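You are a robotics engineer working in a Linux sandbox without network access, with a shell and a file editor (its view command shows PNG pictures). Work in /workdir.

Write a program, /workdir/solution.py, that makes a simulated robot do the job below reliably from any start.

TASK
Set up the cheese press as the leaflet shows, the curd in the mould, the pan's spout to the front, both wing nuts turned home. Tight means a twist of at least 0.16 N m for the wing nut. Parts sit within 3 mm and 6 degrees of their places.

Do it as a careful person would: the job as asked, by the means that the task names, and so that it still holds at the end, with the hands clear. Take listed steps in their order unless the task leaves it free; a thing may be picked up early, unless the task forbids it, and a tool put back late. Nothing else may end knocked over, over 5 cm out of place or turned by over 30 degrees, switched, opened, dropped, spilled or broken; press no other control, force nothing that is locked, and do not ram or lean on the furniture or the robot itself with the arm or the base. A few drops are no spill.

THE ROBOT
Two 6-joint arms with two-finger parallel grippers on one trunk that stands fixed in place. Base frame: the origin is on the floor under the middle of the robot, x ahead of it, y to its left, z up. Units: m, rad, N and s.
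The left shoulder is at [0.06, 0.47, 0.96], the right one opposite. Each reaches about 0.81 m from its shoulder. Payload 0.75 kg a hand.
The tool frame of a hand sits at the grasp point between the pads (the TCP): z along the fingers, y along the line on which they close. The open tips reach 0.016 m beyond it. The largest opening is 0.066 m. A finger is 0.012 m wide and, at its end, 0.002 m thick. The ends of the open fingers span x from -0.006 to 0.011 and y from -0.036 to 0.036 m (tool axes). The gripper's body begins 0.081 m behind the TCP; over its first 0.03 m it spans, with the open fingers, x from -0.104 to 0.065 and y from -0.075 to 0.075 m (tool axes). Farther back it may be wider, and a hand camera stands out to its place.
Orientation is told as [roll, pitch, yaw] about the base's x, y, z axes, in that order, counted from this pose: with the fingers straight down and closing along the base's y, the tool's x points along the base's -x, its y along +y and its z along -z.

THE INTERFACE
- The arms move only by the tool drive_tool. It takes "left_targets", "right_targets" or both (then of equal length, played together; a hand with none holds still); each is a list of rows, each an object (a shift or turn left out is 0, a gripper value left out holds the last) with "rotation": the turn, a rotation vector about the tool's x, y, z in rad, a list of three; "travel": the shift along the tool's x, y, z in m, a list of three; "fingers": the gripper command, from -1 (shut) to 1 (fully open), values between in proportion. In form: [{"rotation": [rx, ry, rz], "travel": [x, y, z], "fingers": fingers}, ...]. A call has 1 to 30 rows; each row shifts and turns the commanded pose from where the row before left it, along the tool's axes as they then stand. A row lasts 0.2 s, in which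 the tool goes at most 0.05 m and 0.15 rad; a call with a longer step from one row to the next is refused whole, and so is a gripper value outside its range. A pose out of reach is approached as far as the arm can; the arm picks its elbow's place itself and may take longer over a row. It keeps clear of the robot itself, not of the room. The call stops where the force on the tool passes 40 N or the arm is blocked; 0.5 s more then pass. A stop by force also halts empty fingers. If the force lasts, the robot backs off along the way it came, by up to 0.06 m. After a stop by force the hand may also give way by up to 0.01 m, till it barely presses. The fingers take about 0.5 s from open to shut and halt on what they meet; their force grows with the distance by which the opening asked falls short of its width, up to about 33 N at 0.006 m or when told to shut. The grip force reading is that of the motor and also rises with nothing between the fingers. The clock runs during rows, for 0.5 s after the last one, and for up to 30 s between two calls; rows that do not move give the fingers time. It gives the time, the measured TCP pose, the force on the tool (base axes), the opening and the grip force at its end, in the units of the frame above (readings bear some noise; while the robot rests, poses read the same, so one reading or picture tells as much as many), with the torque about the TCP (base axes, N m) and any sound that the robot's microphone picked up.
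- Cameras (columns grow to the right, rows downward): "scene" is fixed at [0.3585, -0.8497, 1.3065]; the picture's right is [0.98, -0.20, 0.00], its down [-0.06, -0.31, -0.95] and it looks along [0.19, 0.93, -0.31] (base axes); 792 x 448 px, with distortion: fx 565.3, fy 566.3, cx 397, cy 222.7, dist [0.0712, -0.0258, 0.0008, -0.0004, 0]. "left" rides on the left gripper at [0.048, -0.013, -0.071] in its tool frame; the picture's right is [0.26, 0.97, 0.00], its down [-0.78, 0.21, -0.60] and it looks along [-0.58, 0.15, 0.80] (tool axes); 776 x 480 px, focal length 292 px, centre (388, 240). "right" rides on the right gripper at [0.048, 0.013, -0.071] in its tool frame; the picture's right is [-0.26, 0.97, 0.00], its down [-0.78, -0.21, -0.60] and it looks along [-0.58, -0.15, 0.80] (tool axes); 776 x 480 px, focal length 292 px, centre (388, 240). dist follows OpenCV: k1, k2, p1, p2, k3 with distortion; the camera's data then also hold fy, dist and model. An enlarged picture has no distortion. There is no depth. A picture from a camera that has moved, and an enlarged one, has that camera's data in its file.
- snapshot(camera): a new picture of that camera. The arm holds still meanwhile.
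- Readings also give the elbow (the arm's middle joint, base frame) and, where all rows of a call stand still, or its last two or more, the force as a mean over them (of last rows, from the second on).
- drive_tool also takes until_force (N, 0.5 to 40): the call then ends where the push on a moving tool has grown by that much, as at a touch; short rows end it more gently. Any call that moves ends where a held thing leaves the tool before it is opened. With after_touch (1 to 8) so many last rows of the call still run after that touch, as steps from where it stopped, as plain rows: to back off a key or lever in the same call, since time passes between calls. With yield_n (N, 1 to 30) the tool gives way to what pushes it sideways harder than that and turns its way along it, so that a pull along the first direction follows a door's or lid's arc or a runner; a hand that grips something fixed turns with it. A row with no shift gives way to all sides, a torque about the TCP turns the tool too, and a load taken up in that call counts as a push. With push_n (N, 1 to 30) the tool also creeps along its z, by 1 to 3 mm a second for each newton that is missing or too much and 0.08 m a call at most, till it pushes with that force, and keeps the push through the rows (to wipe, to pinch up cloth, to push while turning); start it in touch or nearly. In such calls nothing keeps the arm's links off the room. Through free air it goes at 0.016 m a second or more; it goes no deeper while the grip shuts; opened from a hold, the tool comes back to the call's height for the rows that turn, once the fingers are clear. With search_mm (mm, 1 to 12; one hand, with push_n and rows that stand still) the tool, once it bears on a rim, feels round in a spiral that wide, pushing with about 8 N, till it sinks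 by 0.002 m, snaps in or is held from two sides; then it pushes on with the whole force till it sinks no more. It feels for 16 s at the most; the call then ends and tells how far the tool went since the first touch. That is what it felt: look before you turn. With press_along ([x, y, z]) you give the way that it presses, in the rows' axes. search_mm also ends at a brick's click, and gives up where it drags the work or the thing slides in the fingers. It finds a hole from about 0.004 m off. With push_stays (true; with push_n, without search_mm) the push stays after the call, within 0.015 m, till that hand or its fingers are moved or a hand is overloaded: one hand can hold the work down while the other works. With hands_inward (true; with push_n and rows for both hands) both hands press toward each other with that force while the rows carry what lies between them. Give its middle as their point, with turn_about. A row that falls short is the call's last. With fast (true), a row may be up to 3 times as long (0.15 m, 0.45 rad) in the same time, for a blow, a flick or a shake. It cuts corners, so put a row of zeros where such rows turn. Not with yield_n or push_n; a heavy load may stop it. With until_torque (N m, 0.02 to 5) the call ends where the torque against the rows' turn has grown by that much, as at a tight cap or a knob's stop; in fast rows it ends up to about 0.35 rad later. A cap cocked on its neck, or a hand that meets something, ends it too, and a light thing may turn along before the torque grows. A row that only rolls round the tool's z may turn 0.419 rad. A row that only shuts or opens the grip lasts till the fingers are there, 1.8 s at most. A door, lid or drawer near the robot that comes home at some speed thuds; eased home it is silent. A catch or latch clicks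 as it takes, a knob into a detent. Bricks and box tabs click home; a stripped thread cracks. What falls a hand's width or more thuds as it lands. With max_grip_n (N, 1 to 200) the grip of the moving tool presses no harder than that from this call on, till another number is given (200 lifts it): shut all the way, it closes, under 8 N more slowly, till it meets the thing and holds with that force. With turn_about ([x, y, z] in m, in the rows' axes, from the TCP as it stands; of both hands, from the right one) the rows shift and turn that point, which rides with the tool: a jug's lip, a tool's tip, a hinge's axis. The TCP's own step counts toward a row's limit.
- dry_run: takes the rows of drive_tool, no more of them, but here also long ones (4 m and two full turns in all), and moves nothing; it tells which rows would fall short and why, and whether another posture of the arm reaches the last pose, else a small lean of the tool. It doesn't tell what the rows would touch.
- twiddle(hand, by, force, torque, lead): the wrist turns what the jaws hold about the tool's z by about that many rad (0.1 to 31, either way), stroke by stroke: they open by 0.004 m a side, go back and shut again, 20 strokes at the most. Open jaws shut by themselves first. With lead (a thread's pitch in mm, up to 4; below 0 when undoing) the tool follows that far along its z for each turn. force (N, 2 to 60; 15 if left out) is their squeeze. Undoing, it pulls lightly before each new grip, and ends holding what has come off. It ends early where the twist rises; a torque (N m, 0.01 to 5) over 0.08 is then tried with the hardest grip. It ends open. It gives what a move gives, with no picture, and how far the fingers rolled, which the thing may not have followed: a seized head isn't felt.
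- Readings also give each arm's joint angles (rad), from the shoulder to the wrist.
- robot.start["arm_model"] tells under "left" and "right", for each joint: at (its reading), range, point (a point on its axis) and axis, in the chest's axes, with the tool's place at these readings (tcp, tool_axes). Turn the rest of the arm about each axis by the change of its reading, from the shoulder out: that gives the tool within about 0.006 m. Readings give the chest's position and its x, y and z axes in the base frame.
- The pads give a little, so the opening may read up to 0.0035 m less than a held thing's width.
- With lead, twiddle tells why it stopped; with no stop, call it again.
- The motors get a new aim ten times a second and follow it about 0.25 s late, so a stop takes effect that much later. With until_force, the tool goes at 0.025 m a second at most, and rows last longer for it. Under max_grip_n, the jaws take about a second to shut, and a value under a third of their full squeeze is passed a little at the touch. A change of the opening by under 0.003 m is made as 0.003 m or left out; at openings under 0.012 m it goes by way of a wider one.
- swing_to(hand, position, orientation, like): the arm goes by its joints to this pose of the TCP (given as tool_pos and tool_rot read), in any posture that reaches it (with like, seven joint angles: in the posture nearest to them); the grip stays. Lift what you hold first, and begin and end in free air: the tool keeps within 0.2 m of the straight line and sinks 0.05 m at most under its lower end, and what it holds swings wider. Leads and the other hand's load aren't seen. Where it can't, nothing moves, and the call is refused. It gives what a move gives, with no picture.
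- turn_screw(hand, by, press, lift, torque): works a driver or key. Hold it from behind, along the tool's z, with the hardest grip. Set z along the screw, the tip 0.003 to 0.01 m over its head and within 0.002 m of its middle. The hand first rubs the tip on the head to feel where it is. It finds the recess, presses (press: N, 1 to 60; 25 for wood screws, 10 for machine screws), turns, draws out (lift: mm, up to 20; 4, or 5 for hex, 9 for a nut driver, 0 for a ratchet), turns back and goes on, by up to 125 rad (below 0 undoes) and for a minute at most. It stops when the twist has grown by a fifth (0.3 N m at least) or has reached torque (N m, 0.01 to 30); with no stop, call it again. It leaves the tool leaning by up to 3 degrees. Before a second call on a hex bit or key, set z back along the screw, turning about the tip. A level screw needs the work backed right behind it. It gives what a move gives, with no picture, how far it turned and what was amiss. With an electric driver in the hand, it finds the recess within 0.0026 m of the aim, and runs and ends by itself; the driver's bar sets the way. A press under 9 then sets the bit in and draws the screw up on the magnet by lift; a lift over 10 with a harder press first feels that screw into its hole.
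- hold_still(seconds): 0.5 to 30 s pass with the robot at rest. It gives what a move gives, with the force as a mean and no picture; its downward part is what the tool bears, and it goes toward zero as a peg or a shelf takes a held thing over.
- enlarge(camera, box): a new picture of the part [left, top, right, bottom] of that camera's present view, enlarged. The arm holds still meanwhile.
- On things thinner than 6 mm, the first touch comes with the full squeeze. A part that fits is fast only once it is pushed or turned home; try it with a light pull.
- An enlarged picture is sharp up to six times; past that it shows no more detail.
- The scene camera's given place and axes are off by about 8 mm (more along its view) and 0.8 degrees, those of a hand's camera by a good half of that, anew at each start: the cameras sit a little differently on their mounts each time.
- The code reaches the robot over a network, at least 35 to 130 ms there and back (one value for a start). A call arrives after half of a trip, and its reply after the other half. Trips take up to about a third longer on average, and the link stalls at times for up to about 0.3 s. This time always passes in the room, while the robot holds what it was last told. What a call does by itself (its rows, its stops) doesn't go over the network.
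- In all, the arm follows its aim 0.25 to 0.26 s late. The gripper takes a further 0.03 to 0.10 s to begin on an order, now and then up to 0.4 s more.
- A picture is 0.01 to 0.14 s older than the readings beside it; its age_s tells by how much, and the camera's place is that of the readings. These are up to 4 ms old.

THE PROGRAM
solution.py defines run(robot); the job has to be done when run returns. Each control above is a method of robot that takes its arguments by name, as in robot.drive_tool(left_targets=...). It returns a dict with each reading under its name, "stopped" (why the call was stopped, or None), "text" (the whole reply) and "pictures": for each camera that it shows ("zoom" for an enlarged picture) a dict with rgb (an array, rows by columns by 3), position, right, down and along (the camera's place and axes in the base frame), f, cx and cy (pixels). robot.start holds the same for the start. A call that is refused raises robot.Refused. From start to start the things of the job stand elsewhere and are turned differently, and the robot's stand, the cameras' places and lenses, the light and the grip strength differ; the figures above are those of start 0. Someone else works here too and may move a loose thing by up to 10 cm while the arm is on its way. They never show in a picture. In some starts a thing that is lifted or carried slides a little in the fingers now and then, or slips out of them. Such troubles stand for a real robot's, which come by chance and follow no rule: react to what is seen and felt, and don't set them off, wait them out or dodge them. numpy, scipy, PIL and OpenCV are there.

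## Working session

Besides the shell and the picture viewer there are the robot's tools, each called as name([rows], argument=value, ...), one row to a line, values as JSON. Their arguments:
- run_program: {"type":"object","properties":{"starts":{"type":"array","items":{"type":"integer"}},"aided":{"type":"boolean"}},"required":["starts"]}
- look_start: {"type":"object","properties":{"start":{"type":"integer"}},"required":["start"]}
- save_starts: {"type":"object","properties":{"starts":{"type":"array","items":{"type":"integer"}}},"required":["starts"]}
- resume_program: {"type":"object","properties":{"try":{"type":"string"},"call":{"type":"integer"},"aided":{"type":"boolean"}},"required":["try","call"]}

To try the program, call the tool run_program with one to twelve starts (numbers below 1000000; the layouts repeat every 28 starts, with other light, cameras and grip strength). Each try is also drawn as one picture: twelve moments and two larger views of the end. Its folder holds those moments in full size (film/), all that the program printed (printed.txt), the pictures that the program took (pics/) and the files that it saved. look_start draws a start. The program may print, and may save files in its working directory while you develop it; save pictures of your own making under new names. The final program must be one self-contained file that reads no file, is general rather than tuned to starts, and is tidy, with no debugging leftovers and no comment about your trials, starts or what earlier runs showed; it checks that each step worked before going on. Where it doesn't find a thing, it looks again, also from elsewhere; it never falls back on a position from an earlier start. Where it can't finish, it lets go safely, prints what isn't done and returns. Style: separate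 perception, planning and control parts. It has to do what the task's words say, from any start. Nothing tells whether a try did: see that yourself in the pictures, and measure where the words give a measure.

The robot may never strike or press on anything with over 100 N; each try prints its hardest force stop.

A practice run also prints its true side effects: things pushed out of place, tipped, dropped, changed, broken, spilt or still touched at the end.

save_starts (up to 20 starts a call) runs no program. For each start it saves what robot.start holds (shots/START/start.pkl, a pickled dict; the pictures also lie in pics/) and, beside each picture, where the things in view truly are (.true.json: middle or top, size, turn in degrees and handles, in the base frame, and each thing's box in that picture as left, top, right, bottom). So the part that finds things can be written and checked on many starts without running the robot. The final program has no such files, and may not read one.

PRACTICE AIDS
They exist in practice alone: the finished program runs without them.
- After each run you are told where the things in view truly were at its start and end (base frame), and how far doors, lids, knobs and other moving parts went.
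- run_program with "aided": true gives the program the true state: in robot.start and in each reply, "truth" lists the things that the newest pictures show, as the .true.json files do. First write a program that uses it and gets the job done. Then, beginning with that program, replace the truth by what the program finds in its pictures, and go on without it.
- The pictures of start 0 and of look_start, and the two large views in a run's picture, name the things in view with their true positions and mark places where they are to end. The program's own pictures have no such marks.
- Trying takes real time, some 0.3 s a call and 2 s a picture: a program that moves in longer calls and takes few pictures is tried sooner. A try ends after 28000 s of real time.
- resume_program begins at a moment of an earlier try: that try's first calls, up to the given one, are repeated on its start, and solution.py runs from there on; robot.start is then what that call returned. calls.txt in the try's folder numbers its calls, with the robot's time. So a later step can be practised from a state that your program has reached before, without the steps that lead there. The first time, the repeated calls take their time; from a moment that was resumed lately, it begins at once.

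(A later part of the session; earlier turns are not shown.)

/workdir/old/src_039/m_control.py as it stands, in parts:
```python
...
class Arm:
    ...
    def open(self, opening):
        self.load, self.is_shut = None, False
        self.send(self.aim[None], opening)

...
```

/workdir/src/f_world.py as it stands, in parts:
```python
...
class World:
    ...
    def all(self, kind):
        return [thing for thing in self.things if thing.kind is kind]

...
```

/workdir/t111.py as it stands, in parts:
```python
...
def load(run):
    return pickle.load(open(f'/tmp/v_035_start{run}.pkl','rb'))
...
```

```bash
cd /workdir && cat src/m_control.py; ls exp src; cat src/harness* 2>/dev/null | head -150
```

```text
# ======================================================================================
# CONTROL
# ======================================================================================

class Stopped(Trouble):
    """The robot ended a move early."""


class Arm:
    """One arm with its calibration. A posture holds the joint angles at which a flawless arm has its tool in the same place."""

    FRICTION = np.array([2.8, 2.2, 7.8, 0.8, 2.0, 1.8]) * 1e-3
    FRICTION_BY_LOAD = np.array([0, 0.67, 0, 0.3, 0.7, 0])
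    FINGERS_DOWN = turn(Y, math.pi)

    def __init__(self, robot, side):
        self.robot, self.side = robot, side
        self.mirror = np.array([-1, 1, 1, -1, 1, -1] if side == "left" else [1] * 6)
        self.shoulder = np.array(robot.start["chest position"]) + [0.06, -0.47 * self.mirror[0], 0]
        self.flaws, self.mount, self.told_mount = np.zeros((6, 6)), CAMERA_MOUNT[side], CAMERA_MOUNT[side]
        self.trim, self.load, self.is_shut = np.zeros(6), None, False
        self.note(robot.start)
        self.forget_aim()

    def forget_aim(self):
        """The motors' aim is tracked from step to step; it is trusted for some calls after an absolute move."""
        self.aim, self.trusted_calls = self.reading, 0

    def note(self, reply):
        tool = shift(reply[f"{self.side}_tool_pos"]) @ self.FINGERS_DOWN
        tool[:3, :3] = Rotation.from_euler("xyz", reply[f"{self.side}_tool_rot"]).as_matrix() @ tool[:3, :3]
        coarse = np.delete(reply[f"{self.side}_joint angles"], 2) * self.mirror
        fine = joint_angles(self.shoulder, tool)
        self.reading = fine if np.all(abs(fine - coarse) < 0.01) else coarse
        self.opening = reply[f"{self.side}_width"]

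    def offsets(self, readings):
        """What has to be added to joint readings to get postures."""
        usual = (self.flaws[:, 3:] * JOINT_AXES).sum(1)
        rest = wrap(self.posture(flawed_tool_pose(self.shoulder, readings, self.flaws)) - readings - usual)
        return usual + np.where((abs(rest) < 0.3).all(-1, keepdims=True), rest, 0)

    def readings(self, postures):
        readings = postures
        for _ in range(3):
            readings = postures - self.offsets(readings)
        return readings

    @property
    def q(self):
        return self.reading + self.offsets(self.reading)

    @property
    def tool(self):
        return tool_pose(self.shoulder, self.q)

    @property
    def bodies(self):
        _, fore, _, tool = link_poses(self.shoulder, self.q)
        return [(hand_shape(self.opening), tool), (FOREARM_BODY, fore)]

    def posture(self, tool):
        return joint_angles(self.shoulder, tool)

    def sag(self, q):
        """How far gravity pulls each joint from its aim."""
        upper, fore, wrist, tool = link_poses(self.shoulder, q)
        hand, arm = tool[..., :3, 2], fore[..., :3, 2]
        levers = [0 * hand, 2.5 * hand + 8.3 * arm + 15.3 * upper[..., :3, :3] @ unit(UPPER_ARM),
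                  1.1 * hand + 8.7 * arm, 9.8 * hand, 3.8 * hand, -1.7 * tool[..., :3, 0]]
        axes = [0 * hand, upper[..., :3, 1], upper[..., :3, 1], arm, wrist[..., :3, 1], hand]
        return 1e-3 * np.stack([(np.cross(lever, -Z) * axis).sum(-1) for lever, axis in zip(levers, axes)], -1)

    def swing(self, q):
        """An absolute move through free air, after which the motors' aim is known."""
        aim = self.readings(q) - self.sag(q)
        tool = tool_pose(self.shoulder, aim)
        turned = Rotation.from_matrix((tool @ self.FINGERS_DOWN)[:3, :3]).as_euler("xyz")
        with contextlib.suppress(self.robot.Refused):
            self.note(self.robot.swing_to(hand=self.side, position=place_of(tool).tolist(), orientation=turned.tolist(),
                                          like=np.insert(aim * self.mirror, 2, 0).tolist()))
            self.aim, self.trusted_calls = aim, 30

    def anchor(self):
        if self.trusted_calls <= 0:
            self.swing(self.q)

    def drive(self, rows, **options):
        try:
            reply = self.robot.drive_tool(**{f"{self.side}_targets": rows}, **options)
        except self.robot.Refused as refusal:
            raise Trouble(f"a move was refused: {refusal}") from refusal
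        self.note(reply)
        self.trusted_calls -= 1
        return reply

    def paced(self, path, speed):
        """Postures along a path, one for each row, easing in and out."""
        tools = tool_pose(self.shoulder, path)
        steps = difference(tools[:-1], tools[1:])
        rows = np.maximum(norm(steps[:, :3], axis=1) / (0.2 * speed), norm(steps[:, 3:], axis=1) / min(0.28, 1.4 * speed))
        rows = np.r_[0, np.cumsum(np.maximum(rows, abs(np.diff(path, axis=0)).max(1) / 0.3) + 1e-9)]
        count = math.ceil(rows[-1]) + (2 if rows[-1] > 1 else 0)
        pace = np.minimum(np.minimum(np.arange(1, count + 1) / 2, np.arange(count, 0, -1) / 3), 1)
        marks = np.cumsum(pace) / pace.sum() * rows[-1]
        return np.stack([np.interp(marks, rows, column) for column in path.T], 1)

    def aims(self, postures):
        """The aims that take the arm through postures: each joint is led by its sag and its friction."""
        last, way, ways = self.q, np.zeros(6), []
        for q in postures:
            moving = abs(q - last) > 7e-4
            way, last = np.where(moving, np.sign(q - last), way), np.where(moving, q, last)
            ways.append(way)
        sag = self.sag(postures)
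        return self.readings(postures) - sag + self.trim + np.array(ways) * (self.FRICTION + self.FRICTION_BY_LOAD * abs(sag))

    def send(self, aims, fingers=None, **options):
        """Plays joint aims as rows; raises Stopped where the robot ends them early."""
        for first in range(0, len(aims), 30):
            chunk = np.concatenate([[self.aim], aims[first:first + 30]])
            tools = tool_pose(self.shoulder, chunk)
            steps = difference(tools[:-1], tools[1:])
            rows = [{"travel": step[:3].tolist(), "rotation": step[3:].tolist()} for step in steps]
            if fingers is not None:
                rows[0]["fingers"] = float(np.clip(2 * fingers / FULL_OPENING - 1, -1, 1))
            if norm(steps[:, :3], axis=1).max() > 0.049 or norm(steps[:, 3:], axis=1).max() > 0.149:
                options["fast"] = True
            reply, self.aim = self.drive(rows, **options), chunk[-1]
            if reply["stopped"] or "out of reach" in reply["text"]:
                self.forget_aim()
                raise Stopped(f"the {self.side} arm was stopped: {reply['stopped'] or 'out of reach'}")

    def follow(self, legs, speed, rest=0, **options):
        """Goes along chains of postures, slowing down between them, and rests for some rows."""
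        if np.isnan(np.concatenate(legs)).any():
            raise Trouble(f"the {self.side} arm does not reach there")
        starts = [self.q] + [leg[-1] for leg in legs]
        aims = self.aims(np.concatenate([self.paced(np.r_[[start], leg], speed) for start, leg in zip(starts, legs)]))
        self.send(np.concatenate([aims, aims[-1:].repeat(rest, 0)]), **options)

    def go(self, postures, speed=0.26):
        """Goes from posture to posture by even turns of the joints."""
        self.anchor()
        self.trim = np.zeros(6)
        self.follow([np.linspace(a, b, 12)[1:] for a, b in itertools.pairwise([self.q, *postures])], speed, rest=1)

    def glide(self, tool, speed=0.08):
        """Moves the tool along a straight line."""
        step = difference(self.tool, tool)
        shares = np.linspace(0, 1, 2 + int(norm(step[:3]) / 0.01 + norm(step[3:]) / 0.05))[1:]
        path = self.posture(self.tool @ nudge(shares[:, None] * step))
        if not abs(np.diff(np.r_[[self.q], path], axis=0)).max() < 0.6:
            raise Trouble(f"the {self.side} arm does not reach there")
        self.follow([path], speed, rest=1)

    def settle(self, tool, tolerance=0.8 * MM):
        """Glides to a pose in free air and makes up for what the arm falls short; its height matters least."""
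        for _ in range(4):
            self.glide(tool)
            self.trim += 0.4 * (self.posture(tool) - self.q).clip(-0.008, 0.008)
            if norm((place_of(self.tool) - place_of(tool)) * [1, 1, 0.6]) < tolerance:
                break

    def feel_down(self):
        """Feels round in a spiral until the held thing sinks, and presses it on down."""
        lower = self.aim + self.posture(shift(-MM * Z) @ self.tool) - self.q
        down = unit(difference(*tool_pose(self.shoulder, np.array([self.aim, lower])))[:3])
        self.drive([{"travel": [0, 0, 0]}] * 3, push_n=3, search_mm=5, press_along=down.tolist())
        self.forget_aim()
        self.anchor()

    def relax(self):
        """Stops pulling or pushing."""
        self.send((self.reading - self.sag(self.q))[None].repeat(2, 0))

    def open_to(self, opening):
        self.load, self.is_shut = None, False
        self.send(self.aim[None], opening)

    def shut(self, force=200, rest=0):
        self.is_shut = True
        self.send(self.aim[None].repeat(1 + rest, 0), 0, max_grip_n=force)

    def grips(self, width):
        """Whether the opening is that of a thing so wide, which may give a little."""
        return max(0.25 * MM, 0.85 * width - 4 * MM) < self.opening < width + 5 * MM

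    def snapshot(self):
        return Shot(self.robot.snapshot(camera=self.side)["pictures"][self.side], self)

    def close_up(self, points, margin=1.15):
        """An enlarged picture round the given points."""
        pixels = blank_view(self.tool @ self.mount).project(points)[0].clip(0, PICTURE_SIZE)
        size = PICTURE_SIZE * np.clip((np.ptp(pixels, axis=0) / PICTURE_SIZE).max() * margin + 0.04, 1 / 6, 1)
        corner = ((pixels.min(0) + pixels.max(0) - size) / 2).clip(0, PICTURE_SIZE - size)
        window = np.r_[corner, corner + size].round().astype(int).tolist()
        return Shot(self.robot.enlarge(camera=self.side, box=window)["pictures"]["zoom"], self)
exp:
cal.txt
e1.py
e10.py
e11.py
e12.py
e2.py
e3.py
e4.py
e5.py
e6.py
e7.py
e8.py
e9.py
f1.py
f2.py
f3.py
f4.py
g1.py
h1.py
harness.txt

src:
a_geometry.py
b_models.py
c_vision.py
d_calibration.py
e_search.py
f_world.py
g_plan.py
h_press.py
kin0.py
m_control.py
n_skills.py
o_insertion.py
p_turning.py
tap.txt
z_job.py
```

```bash
cd /workdir && cat > t137.py <<'E'
import pickle,sys,numpy as np
np.set_printoptions(precision=1,suppress=True,linewidth=200)
run,a,b=sys.argv[1],int(sys.argv[2]),int(sys.argv[3])
lg=pickle.load(open(f'runs/{run}/log.pkl','rb'))
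print([k for k in lg[5].keys()])
prev=None
for e in lg:
    if not a<=e['n']<=b: continue
    T={t['name']:t for t in e.get('truth') or []}
    if e['n']==a: print(list(T)); print(T.get('wrapped curd')); print(T.get('press base'))
    if 'press base' not in T: continue
    B=np.array(T['press base']['centre'])
    row=[]
    for k in T:
        if any(w in k for w in ('curd','mould','grid','pan')):
            row.append('%s %s'%(k.split()[-1],((np.array(T[k]['centre'])-B)*1e3)))
    print(e['n'],e.get('name') or e.get('call'),' '.join(row),'| R',np.array(e['right_tool_pos'])*1e3,np.array(e['right_force']),'L',np.array(e['left_tool_pos'])*1e3)
E
python3 t137.py 038_start99 286 328
```

```text
['stopped', 'text', 'taken', 'truth', 'pictures', 'n', 'name', 'kw', 'real', 'wall']
['press base', 'drip pan', 'draining grid', 'cheese mould', 'wrapped curd', 'follower disc', 'pusher block', 'pressure bar', 'press spring', 'spring washer', 'wing nut', 'press parts board', 'dairy board']
{'name': 'wrapped curd', 'centre': [0.456, 0.016, 0.979], 'size': [0.066, 0.066, 0.055], 'yaw': 32.0, 'tilt': 0, 'foot_top_z': [0.952, 1.007]}
{'name': 'press base', 'centre': [0.451, 0.018, 1.032], 'size': [0.24, 0.16, 0.235], 'yaw': -71.0, 'tilt': 0, 'foot_top_z': [0.915, 1.15]}
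286 drive_tool pan [-13.  -3. -80.] grid [  0.   1. -68.] mould [  1.   0. -43.] curd [  5.  -2. -53.] | R [ 365.   -14.8 1135.3] [ -4.8 -10.5  -5.1] L [ 199.   498.1 1166.2]
287 drive_tool pan [-13.  -3. -80.] grid [  0.   1. -68.] mould [  1.   0. -43.] curd [  5.  -2. -53.] | R [ 436.6  -27.6 1065.6] [-6.6 -9.1 -2.7] L [ 199.   497.9 1165.5]Traceback (most recent call last):
  File "/workdir/t137.py", line 17, in <module>
    print(e['n'],e.get('name') or e.get('call'),' '.join(row),'| R',np.array(e['right_tool_pos'])*1e3,np.array(e['right_force']),'L',np.array(e['left_tool_pos'])*1e3)
                                                                             ~^^^^^^^^^^^^^^^^^^
KeyError: 'right_tool_pos'
```

```bash
cd /workdir && python3 - <<'E'
s=open('t137.py').read()
s=s.replace("'| R',np.array(e['right_tool_pos'])*1e3,np.array(e['right_force']),'L',np.array(e['left_tool_pos'])*1e3)","*(['| R',np.array(e['right_tool_pos'])*1e3,np.array(e['right_force']),'L',np.array(e['left_tool_pos'])*1e3,np.array(e['left_force'])] if 'right_tool_pos' in e else []))")
s=s.replace("row.append('%s %s'%(k.split()[-1],((np.array(T[k]['centre'])-B)*1e3)))","row.append('%s %s t%s'%(k.split()[-1][0],((np.array(T[k]['centre'])-B)*1e3).round().astype(int)[:2 if 'mould' not in k else 3],T[k]['tilt']))")
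s=s.replace("e.get('name') or e.get('call')","e.get('name')[:5]")
open('t137.py','w').write(s)
E
python3 t137.py 038_start99 286 328 | tail -n +5; python3 t137.py 038_start85 275 322 | tail -n +5
```

```text
286 drive p [-13  -3] t0 g [0 1] t0 m [  1   0 -43] t0 c [ 5 -2] t0 | R [ 365.   -14.8 1135.3] [ -4.8 -10.5  -5.1] L [ 199.   498.1 1166.2] [1.4 0.8 2.1]
287 drive p [-13  -3] t0 g [0 1] t0 m [  1   0 -43] t0 c [ 5 -2] t0 | R [ 436.6  -27.6 1065.6] [-6.6 -9.1 -2.7] L [ 199.   497.9 1165.5] [2.1 1.1 1. ]
288 enlar p [-13  -3] t0 g [0 1] t0 m [  1   0 -43] t0 c [ 5 -2] t0
289 drive p [-13  -3] t0 g [0 1] t0 m [  1   0 -43] t0 c [ 5 -2] t0 | R [ 451.4  -20.6 1044.1] [ -5.6 -10.5  -2. ] L [ 198.9  497.8 1165.4] [1.1 1.4 1. ]
290 enlar p [-13  -3] t0 g [0 1] t0 m [  1   0 -43] t0 c [ 5 -2] t0
291 drive p [-13  -3] t0 g [0 1] t0 m [  1   0 -43] t0 c [ 5 -2] t0 | R [ 462.1  -16.7 1031.1] [ -7.  -10.4  -3.4] L [ 198.9  497.8 1165.3] [0.6 0.9 1.8]
292 drive p [-13  -3] t0 g [1 1] t0 m [  2   0 -42] t0 c [ 5 -2] t0 | R [ 462.5  -16.7 1031.1] [-6.3 -7.8 -0.2] L [ 198.8  497.8 1165.2] [ 2.  -0.1  0.9]
293 drive p [-13  -3] t0 g [0 1] t0 m [  0   0 -42] t0 c [ 4 -1] t0 | R [ 460.4  -17.  1031.4] [ 9.  12.   1.6] L [ 198.8  497.8 1165.2] [0.4 0.8 0.6]
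294 drive p [-13  -3] t0 g [1 1] t0 m [  1   2 -42] t1 c [ 4 -1] t0 | R [ 462.1  -15.2 1031.9] [1.5 3.2 3.2] L [ 198.8  497.8 1165.2] [0.9 0.7 0.7]
295 drive p [-13  -3] t0 g [1 1] t0 m [  1   1 -42] t1 c [ 4 -1] t0 | R [ 461.8  -15.9 1031.2] [-1.7 -4.4  0. ] L [ 198.7  497.8 1165.1] [0.3 0.7 0.5]
296 drive p [-13  -3] t0 g [0 1] t0 m [  0   0 -42] t0 c [ 3 -1] t0 | R [ 461.1  -16.8 1031.3] [-6.1 -9.3  0.1] L [ 198.7  497.8 1165.1] [0.6 0.7 1.4]
297 drive p [-13  -3] t0 g [0 1] t0 m [  0   0 -43] t0 c [ 3 -1] t0 | R [ 461.   -16.8 1031.2] [1.1 1.9 0.8] L [ 198.7  497.7 1165.1] [ 1.   0.4 -0.1]
298 drive p [-13  -3] t0 g [0 1] t0 m [  0   0 -43] t0 c [ 3 -1] t0 | R [ 432.8  -25.9 1064.8] [ 7.6 11.2  1.5] L [ 198.6  497.7 1165. ] [-0.1  0.5  0. ]
299 swing p [-13  -3] t0 g [0 1] t0 m [  0   0 -43] t0 c [ 3 -1] t0 | R [ 432.5  -25.9 1064.9] [-3.7 -5.1 -5.7] L [ 198.6  497.7 1165. ] [0.4 0.6 1.3]
300 drive p [-13  -3] t0 g [0 1] t0 m [  0   0 -43] t0 c [ 3 -1] t0 | R [ 364.   -17.9 1135.5] [ 5.6 11.3  4.9] L [ 198.6  497.7 1165. ] [1.2 0.2 0.5]
301 drive p [-13  -3] t0 g [0 1] t0 m [  0   0 -43] t0 c [ 3 -1] t0 | R [ 363.6  -18.  1135.9] [ 5.7 12.3  4.9] L [ 198.6  497.7 1165. ] [1.5 0.4 1.2]
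302 enlar p [-13  -3] t0 g [0 1] t0 m [  0   0 -43] t0 c [ 3 -1] t0
303 drive p [-13  -3] t0 g [0 1] t0 m [  0   0 -43] t0 c [ 3 -1] t0 | R [ 363.2  -18.3 1136.4] [3.4 6.4 3.2] L [ 198.3  497.7 1165. ] [ 1.8 -0.4  0.4]
304 drive p [-13  -3] t0 g [0 1] t0 m [  0   0 -43] t0 c [ 3 -1] t0 | R [ 434.8  -27.6 1066.3] [ -6.1 -11.2  -3.8] L [ 198.3  497.7 1165. ] [0.9 0.2 0.4]
305 enlar p [-13  -3] t0 g [0 1] t0 m [  0   0 -43] t0 c [ 3 -1] t0
306 drive p [-13  -3] t0 g [0 1] t0 m [  0   0 -43] t0 c [ 3 -1] t0 | R [ 449.8  -20.  1045.3] [-7.5 -9.4 -3. ] L [ 198.3  497.7 1165. ] [ 0.1 -0.2  0.5]
307 enlar p [-13  -3] t0 g [0 1] t0 m [  0   0 -43] t0 c [ 3 -1] t0
308 drive p [-13  -3] t0 g [0 1] t0 m [  0   0 -43] t0 c [ 3 -1] t0 | R [ 460.5  -16.  1031.7] [ -8.5 -10.2  -3. ] L [ 198.2  497.7 1165. ] [0.  0.6 0. ]
309 drive p [-13  -3] t0 g [0 1] t0 m [  0   1 -42] t0 c [ 3 -1] t0 | R [ 460.7  -16.1 1031.7] [-4.2 -8.9 -0.6] L [ 198.2  497.7 1165. ] [1.4 0.6 0. ]
310 drive p [-13  -3] t0 g [0 1] t0 m [ -1   1 -42] t0 c [ 3 -1] t0 | R [ 459.2  -16.1 1032. ] [10.1 12.6  0.3] L [ 198.2  497.7 1165. ] [0.8 0.5 0.1]
311 drive p [-13  -3] t0 g [0 1] t0 m [  0   1 -42] t0 c [ 3 -1] t0 | R [ 460.9  -15.8 1032. ] [ -7.  -10.5   0.2] L [ 198.2  497.7 1165. ] [0.7 0.1 0.8]
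312 drive p [-13  -3] t0 g [0 1] t0 m [  0   1 -43] t0 c [ 3 -1] t0 | R [ 460.9  -15.9 1031.9] [1.3 4.  1.7] L [ 198.2  497.7 1165. ] [-0.3  0.5  0.5]
313 drive p [-13  -3] t0 g [0 1] t0 m [  0   1 -43] t0 c [ 3 -1] t0 | R [ 432.5  -24.3 1066.1] [ 7.3 11.5  2.4] L [ 198.2  497.7 1165. ] [ 0.1  0.8 -0.1]
314 drive p [-13  -3] t0 g [0 1] t0 m [  0   1 -43] t0 c [ 3 -1] t0 | R [ 363.7  -17.9 1136.7] [ 5.5 12.1  4.7] L [ 198.2  497.7 1165. ] [-1.   0.2  0.5]
315 drive p [-13  -3] t0 g [0 1] t0 m [  0   1 -43] t0 c [ 3 -1] t0 | R [ 363.4  -17.6 1136.3] [3.7 7.5 1.6] L [ 198.2  497.7 1165. ] [0.1 0.7 0.6]
316 enlar p [-13  -3] t0 g [0 1] t0 m [  0   1 -43] t0 c [ 3 -1] t0
317 drive p [-13  -3] t0 g [0 1] t0 m [  0   1 -43] t0 c [ 3 -1] t0 | R [ 363.2  -18.  1136.6] [ 5.3 11.   5.4] L [ 198.2  497.6 1165. ] [0.3 0.4 0.1]
318 drive p [-13  -3] t0 g [0 1] t0 m [  0   1 -43] t0 c [ 3 -1] t0 | R [ 435.9  -25.  1066.3] [-4.7 -8.1 -2.9] L [ 198.1  497.6 1165. ] [-0.5  0.2  0.8]
319 enlar p [-13  -3] t0 g [0 1] t0 m [  0   1 -43] t0 c [ 3 -1] t0
320 drive p [-13  -3] t0 g [0 1] t0 m [  0   1 -43] t0 c [ 3 -1] t0 | R [ 450.7  -19.3 1045.5] [-6.6 -9.6 -3.1] L [ 198.1  497.6 1165. ] [1.3 0.8 0.3]
321 enlar p [-13  -3] t0 g [0 1] t0 m [  0   1 -43] t0 c [ 3 -1] t0
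322 drive p [-13  -3] t0 g [0 1] t0 m [  0   1 -43] t0 c [ 3 -1] t0 | R [ 461.9  -15.9 1032.1] [ -6.4 -10.3  -3.2] L [ 198.1  497.6 1165. ] [1.2 0.4 0. ]
323 drive p [-13  -3] t0 g [2 1] t0 m [  2   2 -42] t0 c [4 0] t0 | R [ 462.6  -15.4 1032.5] [-3.5 -3.8  0. ] L [ 198.1  497.6 1165. ] [-0.7 -1.  -0.8]
324 drive p [-13  -3] t0 g [1 2] t0 m [  1   3 -42] t0 c [3 0] t0 | R [ 461.   -14.5 1032.2] [-3.2 -9.5  0.5] L [ 198.1  497.6 1165. ] [0.6 0.4 0. ]
325 drive p [-13  -3] t0 g [1 2] t0 m [  1   2 -42] t0 c [3 0] t0 | R [ 460.8  -15.1 1032. ] [ 6.9 11.9  1.6] L [ 198.1  497.6 1165. ] [ 1.4 -1.   0.2]
326 drive p [-13  -3] t0 g [1 2] t0 m [  2   2 -42] t1 c [3 0] t0 | R [ 462.1  -15.3 1032. ] [-1.1 -1.4 -0.5] L [ 198.1  497.6 1165. ] [-0.2  0.5 -0.1]
327 drive p [-13  -3] t0 g [1 2] t0 m [  2   2 -43] t0 c [3 0] t0 | R [ 462.2  -15.3 1032.3] [ 1.8  2.  -0.4] L [ 198.1  497.6 1165. ] [ 0.5 -0.4 -0.7]
328 drive p [-13  -3] t0 g [1 2] t0 m [  2   2 -43] t0 c [3 0] t0 | R [ 433.4  -24.1 1067.5] [ 7.4 12.3  2. ] L [ 198.1  497.6 1165. ] [0.  0.8 0.4]
275 drive p [-15   0] t0 g [-2  0] t0 m [ -3   0 -43] t0 c [-6 -2] t0 | R [ 198.1 -493.8 1170.5] [-0.7  0.1 -0.1] L [ 322.4   62.6 1157.3] [ 3.3 -4.4  0.8]
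276 drive p [-15   0] t0 g [-2  0] t0 m [ -3   0 -43] t0 c [-6 -2] t0 | R [ 198.1 -493.8 1170.5] [-0.9  0.2  0.6] L [ 344.5   70.8 1072.9] [-1.1  3.3  1.5]
277 enlar p [-15   0] t0 g [-2  0] t0 m [ -3   0 -43] t0 c [-6 -2] t0
278 drive p [-15   0] t0 g [-2  0] t0 m [ -3   0 -43] t0 c [-6 -2] t0 | R [ 198.1 -493.8 1170.5] [-0.3 -0.9 -0.1] L [ 355.6   75.8 1045.8] [ 0.9 -2.3  3. ]
279 enlar p [-15   0] t0 g [-2  0] t0 m [ -3   0 -43] t0 c [-6 -2] t0
280 drive p [-15   0] t0 g [-2  0] t0 m [ -3   0 -43] t0 c [-6 -2] t0 | R [ 198.1 -493.8 1170.5] [ 0.5 -0.4  1. ] L [ 364.8   77.8 1027.8] [ 0.5 -2.5  3.3]
281 drive p [-15   0] t0 g [-2  0] t0 m [ -3   0 -43] t0 c [-6 -2] t0 | R [ 198.1 -493.8 1170.5] [ 1.  -0.3  0.1] L [ 365.5   76.8 1030.5] [ 0.9 -1.6 -4. ]
282 drive p [-15   0] t0 g [-2  0] t0 m [ -3   0 -43] t0 c [-6 -2] t0 | R [ 198.1 -493.8 1170.5] [0.  0.7 0.3] L [ 364.9   77.8 1031.4] [  5.2 -10.6   1.7]
283 drive p [-15   0] t0 g [-2  0] t0 m [ -3  -1 -43] t0 c [-6 -2] t0 | R [ 198.1 -493.8 1170.5] [0.2 1.2 0.1] L [ 364.9   78.1 1031.4] [  5.6 -11.5   2.7]
284 drive p [-15   0] t0 g [1 0] t0 m [  1   0 -42] t0 c [-2 -1] t0 | R [ 198.1 -493.8 1170.5] [ 0.   0.5 -0.3] L [ 369.5   78.1 1031.4] [-6.2  7.   0.1]
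285 drive p [-15   0] t0 g [0 0] t0 m [  0   1 -42] t0 c [-2 -1] t0 | R [ 198.1 -493.8 1170.5] [-0.2 -0.3 -0.2] L [ 368.1   80.  1031.1] [  6.3 -11.5   4.5]
286 drive p [-15   0] t0 g [0 0] t0 m [  1   1 -42] t0 c [-2 -1] t0 | R [ 198.1 -493.8 1170.5] [-0.1  0.6  0.4] L [ 368.    79.4 1031.4] [-4.4 10.4 -0.1]
287 drive p [-15   0] t0 g [0 0] t0 m [  1   0 -42] t0 c [-2 -1] t0 | R [ 198.1 -493.8 1170.5] [0.8 0.5 0.1] L [ 368.2   78.7 1031.5] [-4.9  9.2 -0.2]
288 drive p [-15   0] t0 g [0 0] t0 m [  1   0 -43] t0 c [-2 -1] t0 | R [ 198.1 -493.8 1170.5] [-0.2  0.4 -0.5] L [ 368.2   77.8 1031.4] [-1.   1.4  0.5]
289 drive p [-15   0] t0 g [0 0] t0 m [  1   0 -43] t0 c [-2 -1] t0 | R [ 198.1 -493.8 1170.5] [0.4 0.3 0. ] L [ 346.2   71.7 1072.1] [ 2.1 -3.2 -3. ]
290 drive p [-15   0] t0 g [0 0] t0 m [  1   0 -43] t0 c [-2 -1] t0 | R [ 198.1 -493.8 1170.5] [ 0.  -0.8 -0.2] L [ 323.8   62.8 1150.8] [ 3.  -6.5  2.6]
291 drive p [-15   0] t0 g [0 0] t0 m [  1   0 -43] t0 c [-2 -1] t0 | R [ 198.1 -493.8 1170.5] [ 0.4 -0.6 -0.2] L [ 323.8   62.9 1151. ] [ 3.9 -9.4  4.8]
292 enlar p [-15   0] t0 g [0 0] t0 m [  1   0 -43] t0 c [-2 -1] t0
293 drive p [-15   0] t0 g [0 0] t0 m [  1   0 -43] t0 c [-2 -1] t0 | R [ 198.1 -493.8 1170.5] [0.3 0.1 1.1] L [ 323.6   63.2 1150.7] [-0.1 -0.7 -3.7]
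294 swing p [-15   0] t0 g [0 0] t0 m [  1   0 -43] t0 c [-2 -1] t0 | R [ 198.1 -493.8 1170.5] [ 0.2  0.7 -0.9] L [ 323.6   63.2 1150.9] [ 0.2 -1.2 -0.8]
295 drive p [-15   0] t0 g [0 0] t0 m [  1   0 -43] t0 c [-2 -1] t0 | R [ 198.1 -493.8 1170.5] [0.6 0.1 0.1] L [ 349.8   72.3 1070.8] [-4.1  7.9 -4. ]
296 enlar p [-15   0] t0 g [0 0] t0 m [  1   0 -43] t0 c [-2 -1] t0
297 drive p [-15   0] t0 g [0 0] t0 m [  1   0 -43] t0 c [-2 -1] t0 | R [ 198.1 -493.8 1170.5] [-0.1  0.1 -0.3] L [ 359.8   75.2 1046.8] [  4.6 -11.7   3. ]
298 enlar p [-15   0] t0 g [0 0] t0 m [  1   0 -43] t0 c [-2 -1] t0
299 drive p [-15   0] t0 g [0 0] t0 m [  1   0 -43] t0 c [-2 -1] t0 | R [ 198.1 -493.8 1170.5] [-0.2  0.8  0.2] L [ 367.9   78.4 1028.7] [ 0.6 -1.1  3.1]
300 drive p [-15   0] t0 g [0 0] t0 m [  1   0 -43] t0 c [-2 -1] t0 | R [ 198.1 -493.8 1170.5] [0.4 0.  0.4] L [ 368.4   77.8 1029.6] [  5.8 -11.9   1.4]
301 drive p [-15   0] t0 g [0 0] t0 m [  1  -1 -42] t0 c [-2 -1] t0 | R [ 198.1 -493.8 1170.5] [-0.1  0.1  0.9] L [ 368.3   78.  1029.8] [  5.5 -11.8   1.7]
302 drive p [-14   0] t0 g [1 0] t0 m [  1  -1 -42] t0 c [-2 -1] t0 | R [ 198.1 -493.8 1170.5] [ 0.6 -0.5  0.3] L [ 369.6   78.  1029.9] [-0.4 -0.7  0.2]
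303 drive p [-14   0] t0 g [1 0] t0 m [  1   0 -43] t0 c [-2 -1] t0 | R [ 198.1 -493.8 1170.5] [-0.3  0.4  0.5] L [ 368.4   78.6 1030. ] [  7.1 -11.7   1.8]
304 drive p [-14   0] t0 g [1 0] t0 m [  0   0 -43] t0 c [-2 -1] t0 | R [ 198.1 -493.8 1170.5] [-0.7 -0.6 -0.2] L [ 367.9   79.1 1030. ] [  4.5 -10.7   1.5]
305 drive p [-14   0] t0 g [1 0] t0 m [  0   0 -43] t0 c [-2 -1] t0 | R [ 198.1 -493.8 1170.5] [ 0.8 -0.4  0.2] L [ 367.2   78.9 1029.3] [  6.  -13.2   2.8]
306 drive p [-14   0] t0 g [1 0] t0 m [  0   0 -43] t0 c [-2 -1] t0 | R [ 198.1 -493.8 1170.5] [0.4 0.  0.3] L [ 346.2   73.4 1067.9] [ 2.  -1.3 -3.5]
307 drive p [-14   0] t0 g [1 0] t0 m [  0   0 -43] t0 c [-2 -1] t0 | R [ 198.1 -493.8 1170.5] [-0.5 -0.4  0.3] L [ 323.5   62.3 1154.4] [ 2.4 -4.5 -1.1]
308 drive p [-14   0] t0 g [1 0] t0 m [  0   0 -43] t0 c [-2 -1] t0 | R [ 198.1 -493.8 1170.5] [0.  0.6 0.1] L [ 323.5   62.3 1157.8] [ 3.4 -7.7  4. ]
309 enlar p [-14   0] t0 g [1 0] t0 m [  0   0 -43] t0 c [-2 -1] t0
310 drive p [-14   0] t0 g [1 0] t0 m [  0   0 -43] t0 c [-2 -1] t0 | R [ 198.1 -493.8 1170.5] [0.2 0.2 0.4] L [ 323.8   61.9 1157.4] [ 2.5 -6.5  2.4]
311 drive p [-14   0] t0 g [1 0] t0 m [  0   0 -43] t0 c [-2 -1] t0 | R [ 198.1 -493.8 1170.5] [ 0.6  0.6 -0.6] L [ 341.3   22.1 1067.3] [ 0.3 -0.6  3.7]
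312 enlar p [-14   0] t0 g [1 0] t0 m [  0   0 -43] t0 c [-2 -1] t0
313 drive p [-14   0] t0 g [1 0] t0 m [  0   0 -43] t0 c [-2 -1] t0 | R [ 198.1 -493.8 1170.5] [ 0.1 -0.2  0.8] L [ 351.3   16.2 1044. ] [0.6 0.  3.9]
314 enlar p [-14   0] t0 g [1 0] t0 m [  0   0 -43] t0 c [-2 -1] t0
315 drive p [-14   0] t0 g [1 0] t0 m [  0   0 -43] t0 c [-2 -1] t0 | R [ 198.1 -493.8 1170.5] [-0.3  0.   0.1] L [ 360.4   10.  1029.1] [-4.9  7.  -1.4]
316 drive p [-14   0] t0 g [1 0] t0 m [  1   0 -42] t1 c [-2 -1] t0 | R [ 198.1 -493.8 1170.5] [-0.6 -0.1 -0.2] L [ 361.5   10.1 1029.3] [-2.6  4.1  0.5]
317 drive p [-13  -1] t0 g [ 2 -1] t0 m [  3  -1 -42] t0 c [-1 -2] t0 | R [ 198.1 -493.8 1170.5] [-0.4  0.1  0. ] L [ 362.9    9.2 1029.1] [-7.9  9.3  0.2]
318 drive p [-13  -1] t0 g [ 2 -1] t0 m [  2   0 -42] t1 c [-1 -2] t0 | R [ 198.1 -493.8 1170.5] [-0.1  0.1  0.7] L [ 361.8   10.2 1029.3] [-0.1  2.7 -2. ]
319 drive p [-13  -1] t0 g [ 2 -1] t0 m [  2   0 -43] t0 c [-1 -2] t0 | R [ 198.1 -493.8 1170.5] [ 0.6  0.2 -0.6] L [ 362.2   10.4 1029.6] [-1.3  4.4 -3.3]
320 drive p [-13  -1] t0 g [ 2 -1] t0 m [  2   0 -43] t0 c [-1 -2] t0 | R [ 198.1 -493.8 1170.5] [-0.1 -0.3  0.3] L [ 342.8   22.6 1068.4] [ 2.5 -1.5 -4.7]
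321 drive p [-13  -1] t0 g [ 2 -1] t0 m [  2   0 -43] t0 c [-1 -2] t0 | R [ 198.1 -493.8 1170.5] [-0.1 -0.5  0. ] L [354.5 575.  991.7] [ 0.  -0.4  3.7]
322 drive p [-13  -1] t0 g [ 2 -1] t0 m [  2   0 -43] t0 c [-1 -2] t0 | R [ 198.1 -493.8 1170.5] [-0.3  0.4 -0.4] L [354.7 574.7 991.7] [ 0.5 -0.5  1.7]
```

```bash
cd /workdir && grep -n "^PAN\|^GRID\|^MOULD\|^CURD\|^FOLLOWER\|^PEGS\|^RODS\|^PUSHER\|^BAR \|^BAR=" -A4 src/b_models.py | cut -c1-200 | head -80; cat > t138.py <<'E'
import pickle,glob,re,sys,numpy as np
np.set_printoptions(precision=1,suppress=True,linewidth=200)
for f in sorted(glob.glob('runs/03[4578]_start*/log.pkl')):
    lg=pickle.load(open(f,'rb')); fin=None
    for e in lg:
        T={t['name']:t for t in e.get('truth') or []}
        if all(k in T for k in ('press base','wrapped curd','cheese mould','draining grid','drip pan')):
            B=np.array(T['press base']['centre']); y=np.radians(T['drip pan']['yaw'])
            d={k:(np.array(T[k]['centre'])-B)*1e3 for k in T}
            if abs(d['wrapped curd'][2]+53)<3 and np.hypot(*d['wrapped curd'][:2])<10:
                fin=' '.join('%s%s'%(k.split()[-1][:2],d[k][:2].round().astype(int)) for k in ('drip pan','draining grid','cheese mould','wrapped curd','follower disc','pusher block','pressure bar') if k in d and np.hypot(*d[k][:2])<25)+' |pan| %.0f'%np.hypot(*d['drip pan'][:2])
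    if fin: print(f[5:17],fin)
E
python3 t138.py
```

```text
60:RODS = [Lathe([(0, 0), (7.2, 0), (7.2, 6.5), (3.8, 6.5), (3.8, 206), (3, 207), (0, 207)], (x, 0, 28)) for x in (-95, 95)]
61-ROD_END = Shape(Lathe([(0, -13), (3.8, -13), (3.8, -1), (3, 0), (0, 0)]))
62:PEGS = [Lathe([(0, 0), (3.5, 0), (3.5, 7), (1.5, 9.5), (0, 9.5)], (x, y, 28)) for x in (-45.7, 45.7) for y in (-45.7, 45.7)]
63-RESTS = Shape(*[box((-18, 18), (y - 8, y + 8), (10, 18)) for y in (-20, -85)])
64-STAKES = Shape(*[Lathe([(0, 0), (3.5, 0), (3.5, 16), (0, 16)], (0, y, 10)) for y in (50, 110)])
65-UPRIGHT, ON_ITS_SIDE, UPSIDE_DOWN = turn(X, np.array([0, 90, 180]) * DEG)
66-
--
80:PAN = Kind("pan", "pale", Shape(
81-    Lathe([(0, 0), (60, 0), (60, 18), (57.4, 18), (56.4, 17), (56.4, 3.5), (0, 3.5)]),
82-    box((-9, -7), (-88, -59), (1.5, 14.4)), box((7, 9), (-88, -59), (1.5, 14.4)), box((-7, 7), (-88, -59), (1.5, 4))),
83-    2 * math.pi)
84:GRID = Kind("grid", "green", Shape(
85-    Lathe([(0, 0), (55.6, 0), (55.6, 5), (45.1, 5), (45.1, 11), (42.8, 11), (40.8, 8.8), (40.8, 5), (0, 5)]),
86-    box((49, 53), (-10, 10), (5, 34))), 2 * math.pi)
87:MOULD = Kind("mould", "pale", Shape(Lathe([(36.4, 1), (37.7, 0), (40.1, 0), (40.1, 75), (37.7, 75), (36.4, 74)])),
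88-             reversible=True, rests=(UPRIGHT, ON_ITS_SIDE))
89:CURD = Kind("curd", "curd", Shape(Lathe([(0, 0), (29, 0), (32, 4), (32, 51), (28, 55), (0, 55)])), reversible=True,
90-            rests=(UPRIGHT, ON_ITS_SIDE))
91:FOLLOWER = Kind("follower", "blue", Shape(Lathe([(0, 0), (35.8, 0), (35.8, 10), (9, 10), (9, 26), (7, 28), (0, 28)])))
92:PUSHER = Kind("pusher", "wood", Shape(
93-    Lathe([(11, 0), (18, 0), (18, 50), (6, 50), (6, 62), (4, 64), (0, 64), (0, 21), (9.7, 21), (9.7, 1.5)])),
94-    rests=(UPRIGHT, ON_ITS_SIDE))
95:BAR = Kind("bar", "wood", Shape(slab(232, 36, 0, 20, 6), holes=[(5, -95, 0, 20), (5, 95, 0, 20), (6.5, 0, 0, 20)]),
96-           math.pi, reversible=True)
97-SPRING = Kind("spring", "coil", Shape(Lathe([(6.3, 0.4), (8.7, 0.4), (8.7, 39.6), (6.3, 39.6)])), reversible=True,
98-              rests=(UPRIGHT, ON_ITS_SIDE))
99-WASHER = Kind("washer", "dark", Shape(Lathe([(5.3, 0), (14, 0), (14, 5), (5.3, 5), (4.55, 4.2), (4.55, 0.8)])), reversible=True)
034_start12/ pa[14  0] gr[ 1 -1] mo[ 2 -1] cu[1 0] di[2 0] bl[2 0] ba[1 0] |pan| 14
034_start13/ pa[-8 -1] gr[6 0] mo[ 5 -1] cu[ 5 -5] di[ 4 -3] bl[ 1 -5] ba[-4 -2] |pan| 8
034_start14/ pa[-13   1] gr[0 2] mo[-1  2] cu[-2  1] di[0 2] bl[0 1] |pan| 13
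034_start16/ pa[  5 -14] gr[ 1 -1] mo[1 0] cu[0 1] di[1 1] bl[1 1] ba[0 1] |pan| 15
034_start17/ pa[14 -3] gr[-1 -1] mo[-1 -2] cu[0 1] di[ 0 -1] bl[ 0 -1] ba[-1  0] |pan| 14
034_start18/ pa[14 -1] gr[ 0 -2] mo[ 0 -3] cu[-1 -1] di[-1 -2] bl[-1 -1] ba[-1 -1] |pan| 14
034_start19/ pa[14 -4] gr[1 0] mo[1 0] cu[0 1] di[ 1 -1] bl[ 1 -1] ba[1 0] |pan| 15
034_start20/ pa[15 -2] gr[ 2 -2] mo[ 1 -2] cu[0 0] di[ 0 -1] bl[ 0 -1] ba[ 0 -1] |pan| 15
034_start21/ pa[  6 -13] gr[ 0 -1] mo[ 0 -2] cu[ 0 -1] di[ 0 -2] bl[ 0 -1] ba[ 0 -1] |pan| 14
035_start28/ pa[-14   2] gr[1 0] mo[1 0] cu[-2  1] di[2 0] bl[1 0] ba[1 0] |pan| 14
035_start30/ pa[-14   0] gr[0 0] mo[ 0 -1] cu[-1  0] di[-1  0] bl[ 0 -1] ba[0 0] |pan| 14
035_start33/ pa[-15  -1] gr[-1  1] mo[-1  2] cu[-1  1] di[-1  2] bl[-1  1] ba[0 1] |pan| 15
035_start35/ pa[-15   2] gr[-1  0] mo[-1  1] cu[1 2] di[-1  2] bl[0 2] ba[0 1] |pan| 15
035_start37/ pa[-3 13] gr[ 2 -1] mo[2 0] cu[0 0] di[1 0] bl[1 0] ba[0 0] |pan| 13
035_start41/ pa[-13  -1] gr[ 1 -1] mo[1 0] cu[-1  1] di[1 0] bl[1 0] ba[0 0] |pan| 13
035_start52/ pa[-14   2] gr[0 1] mo[0 0] cu[-3  1] di[ 1 -1] |pan| 14
037_start29/ pa[-8  9] gr[ 2 -1] mo[2 0] cu[1 1] di[1 0] bl[1 0] ba[1 0] |pan| 12
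037_start31/ pa[-14   0] gr[0 1] mo[0 2] cu[-2  0] di[0 2] bl[0 1] ba[0 0] |pan| 14
037_start32/ pa[ 0 14] gr[-1  1] mo[-2  1] cu[-1  0] di[-1  1] bl[-1  0] ba[-1  0] |pan| 14
037_start34/ pa[14 -2] gr[ 0 -1] mo[0 0] cu[0 1] di[-1  0] bl[0 1] ba[0 1] |pan| 14
037_start36/ pa[-13   0] gr[0 1] mo[-1  2] cu[-2  1] di[-1  1] bl[-1  1] ba[-1  1] |pan| 13
037_start38/ pa[-2 13] gr[-1 -2] mo[-1 -2] cu[-3 -3] di[-1 -1] bl[-1 -1] ba[ 0 -1] |pan| 13
037_start50/ pa[-13  -4] gr[-1  0] mo[0 0] cu[2 1] di[ 1 -1] bl[0 0] ba[0 0] |pan| 14
037_start54/ pa[14  1] gr[1 0] mo[1 1] cu[1 2] di[0 0] bl[1 0] ba[1 1] |pan| 14
037_start55/ pa[14  2] gr[0 0] mo[-1 -1] cu[-1  0] di[ 0 -1] bl[-1  0] ba[0 0] |pan| 14
038_start100 pa[  6 -13] gr[2 0] mo[1 0] cu[0 0] di[0 0] bl[1 0] ba[1 0] |pan| 14
038_start102 pa[14 -1] gr[ 1 -2] mo[ 1 -2] cu[-1 -1] di[ 1 -1] bl[ 0 -1] ba[ 0 -1] |pan| 14
038_start103 pa[14 -4] gr[ 1 -2] mo[ 1 -3] cu[ 1 -2] di[ 1 -2] bl[ 0 -2] ba[ 1 -1] |pan| 15
038_start104 pa[13 -1] gr[0 0] mo[-1  1] cu[0 1] di[0 0] bl[0 0] ba[0 0] |pan| 13
038_start107 pa[  0 -13] gr[1 1] mo[0 1] cu[0 1] di[1 1] bl[1 2] |pan| 13
038_start85/ pa[-14  -1] gr[ 1 -1] mo[ 0 -1] cu[-2 -3] di[ 0 -2] bl[ 0 -1] ba[0 0] |pan| 14
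038_start95/ pa[11 -8] gr[1 0] mo[0 1] cu[0 1] di[1 0] bl[0 0] ba[0 0] |pan| 14
038_start96/ pa[14 -1] gr[ 1 -1] mo[1 0] cu[1 1] di[0 1] bl[0 1] ba[0 1] |pan| 14
038_start97/ pa[-13  -2] gr[ 1 -1] mo[1 0] cu[-1  1] di[0 1] bl[0 1] ba[0 0] |pan| 13
038_start99/ pa[-14  -3] gr[1 2] mo[0 1] cu[3 0] di[-1  0] bl[-1  0] ba[-1  0] |pan| 14
```

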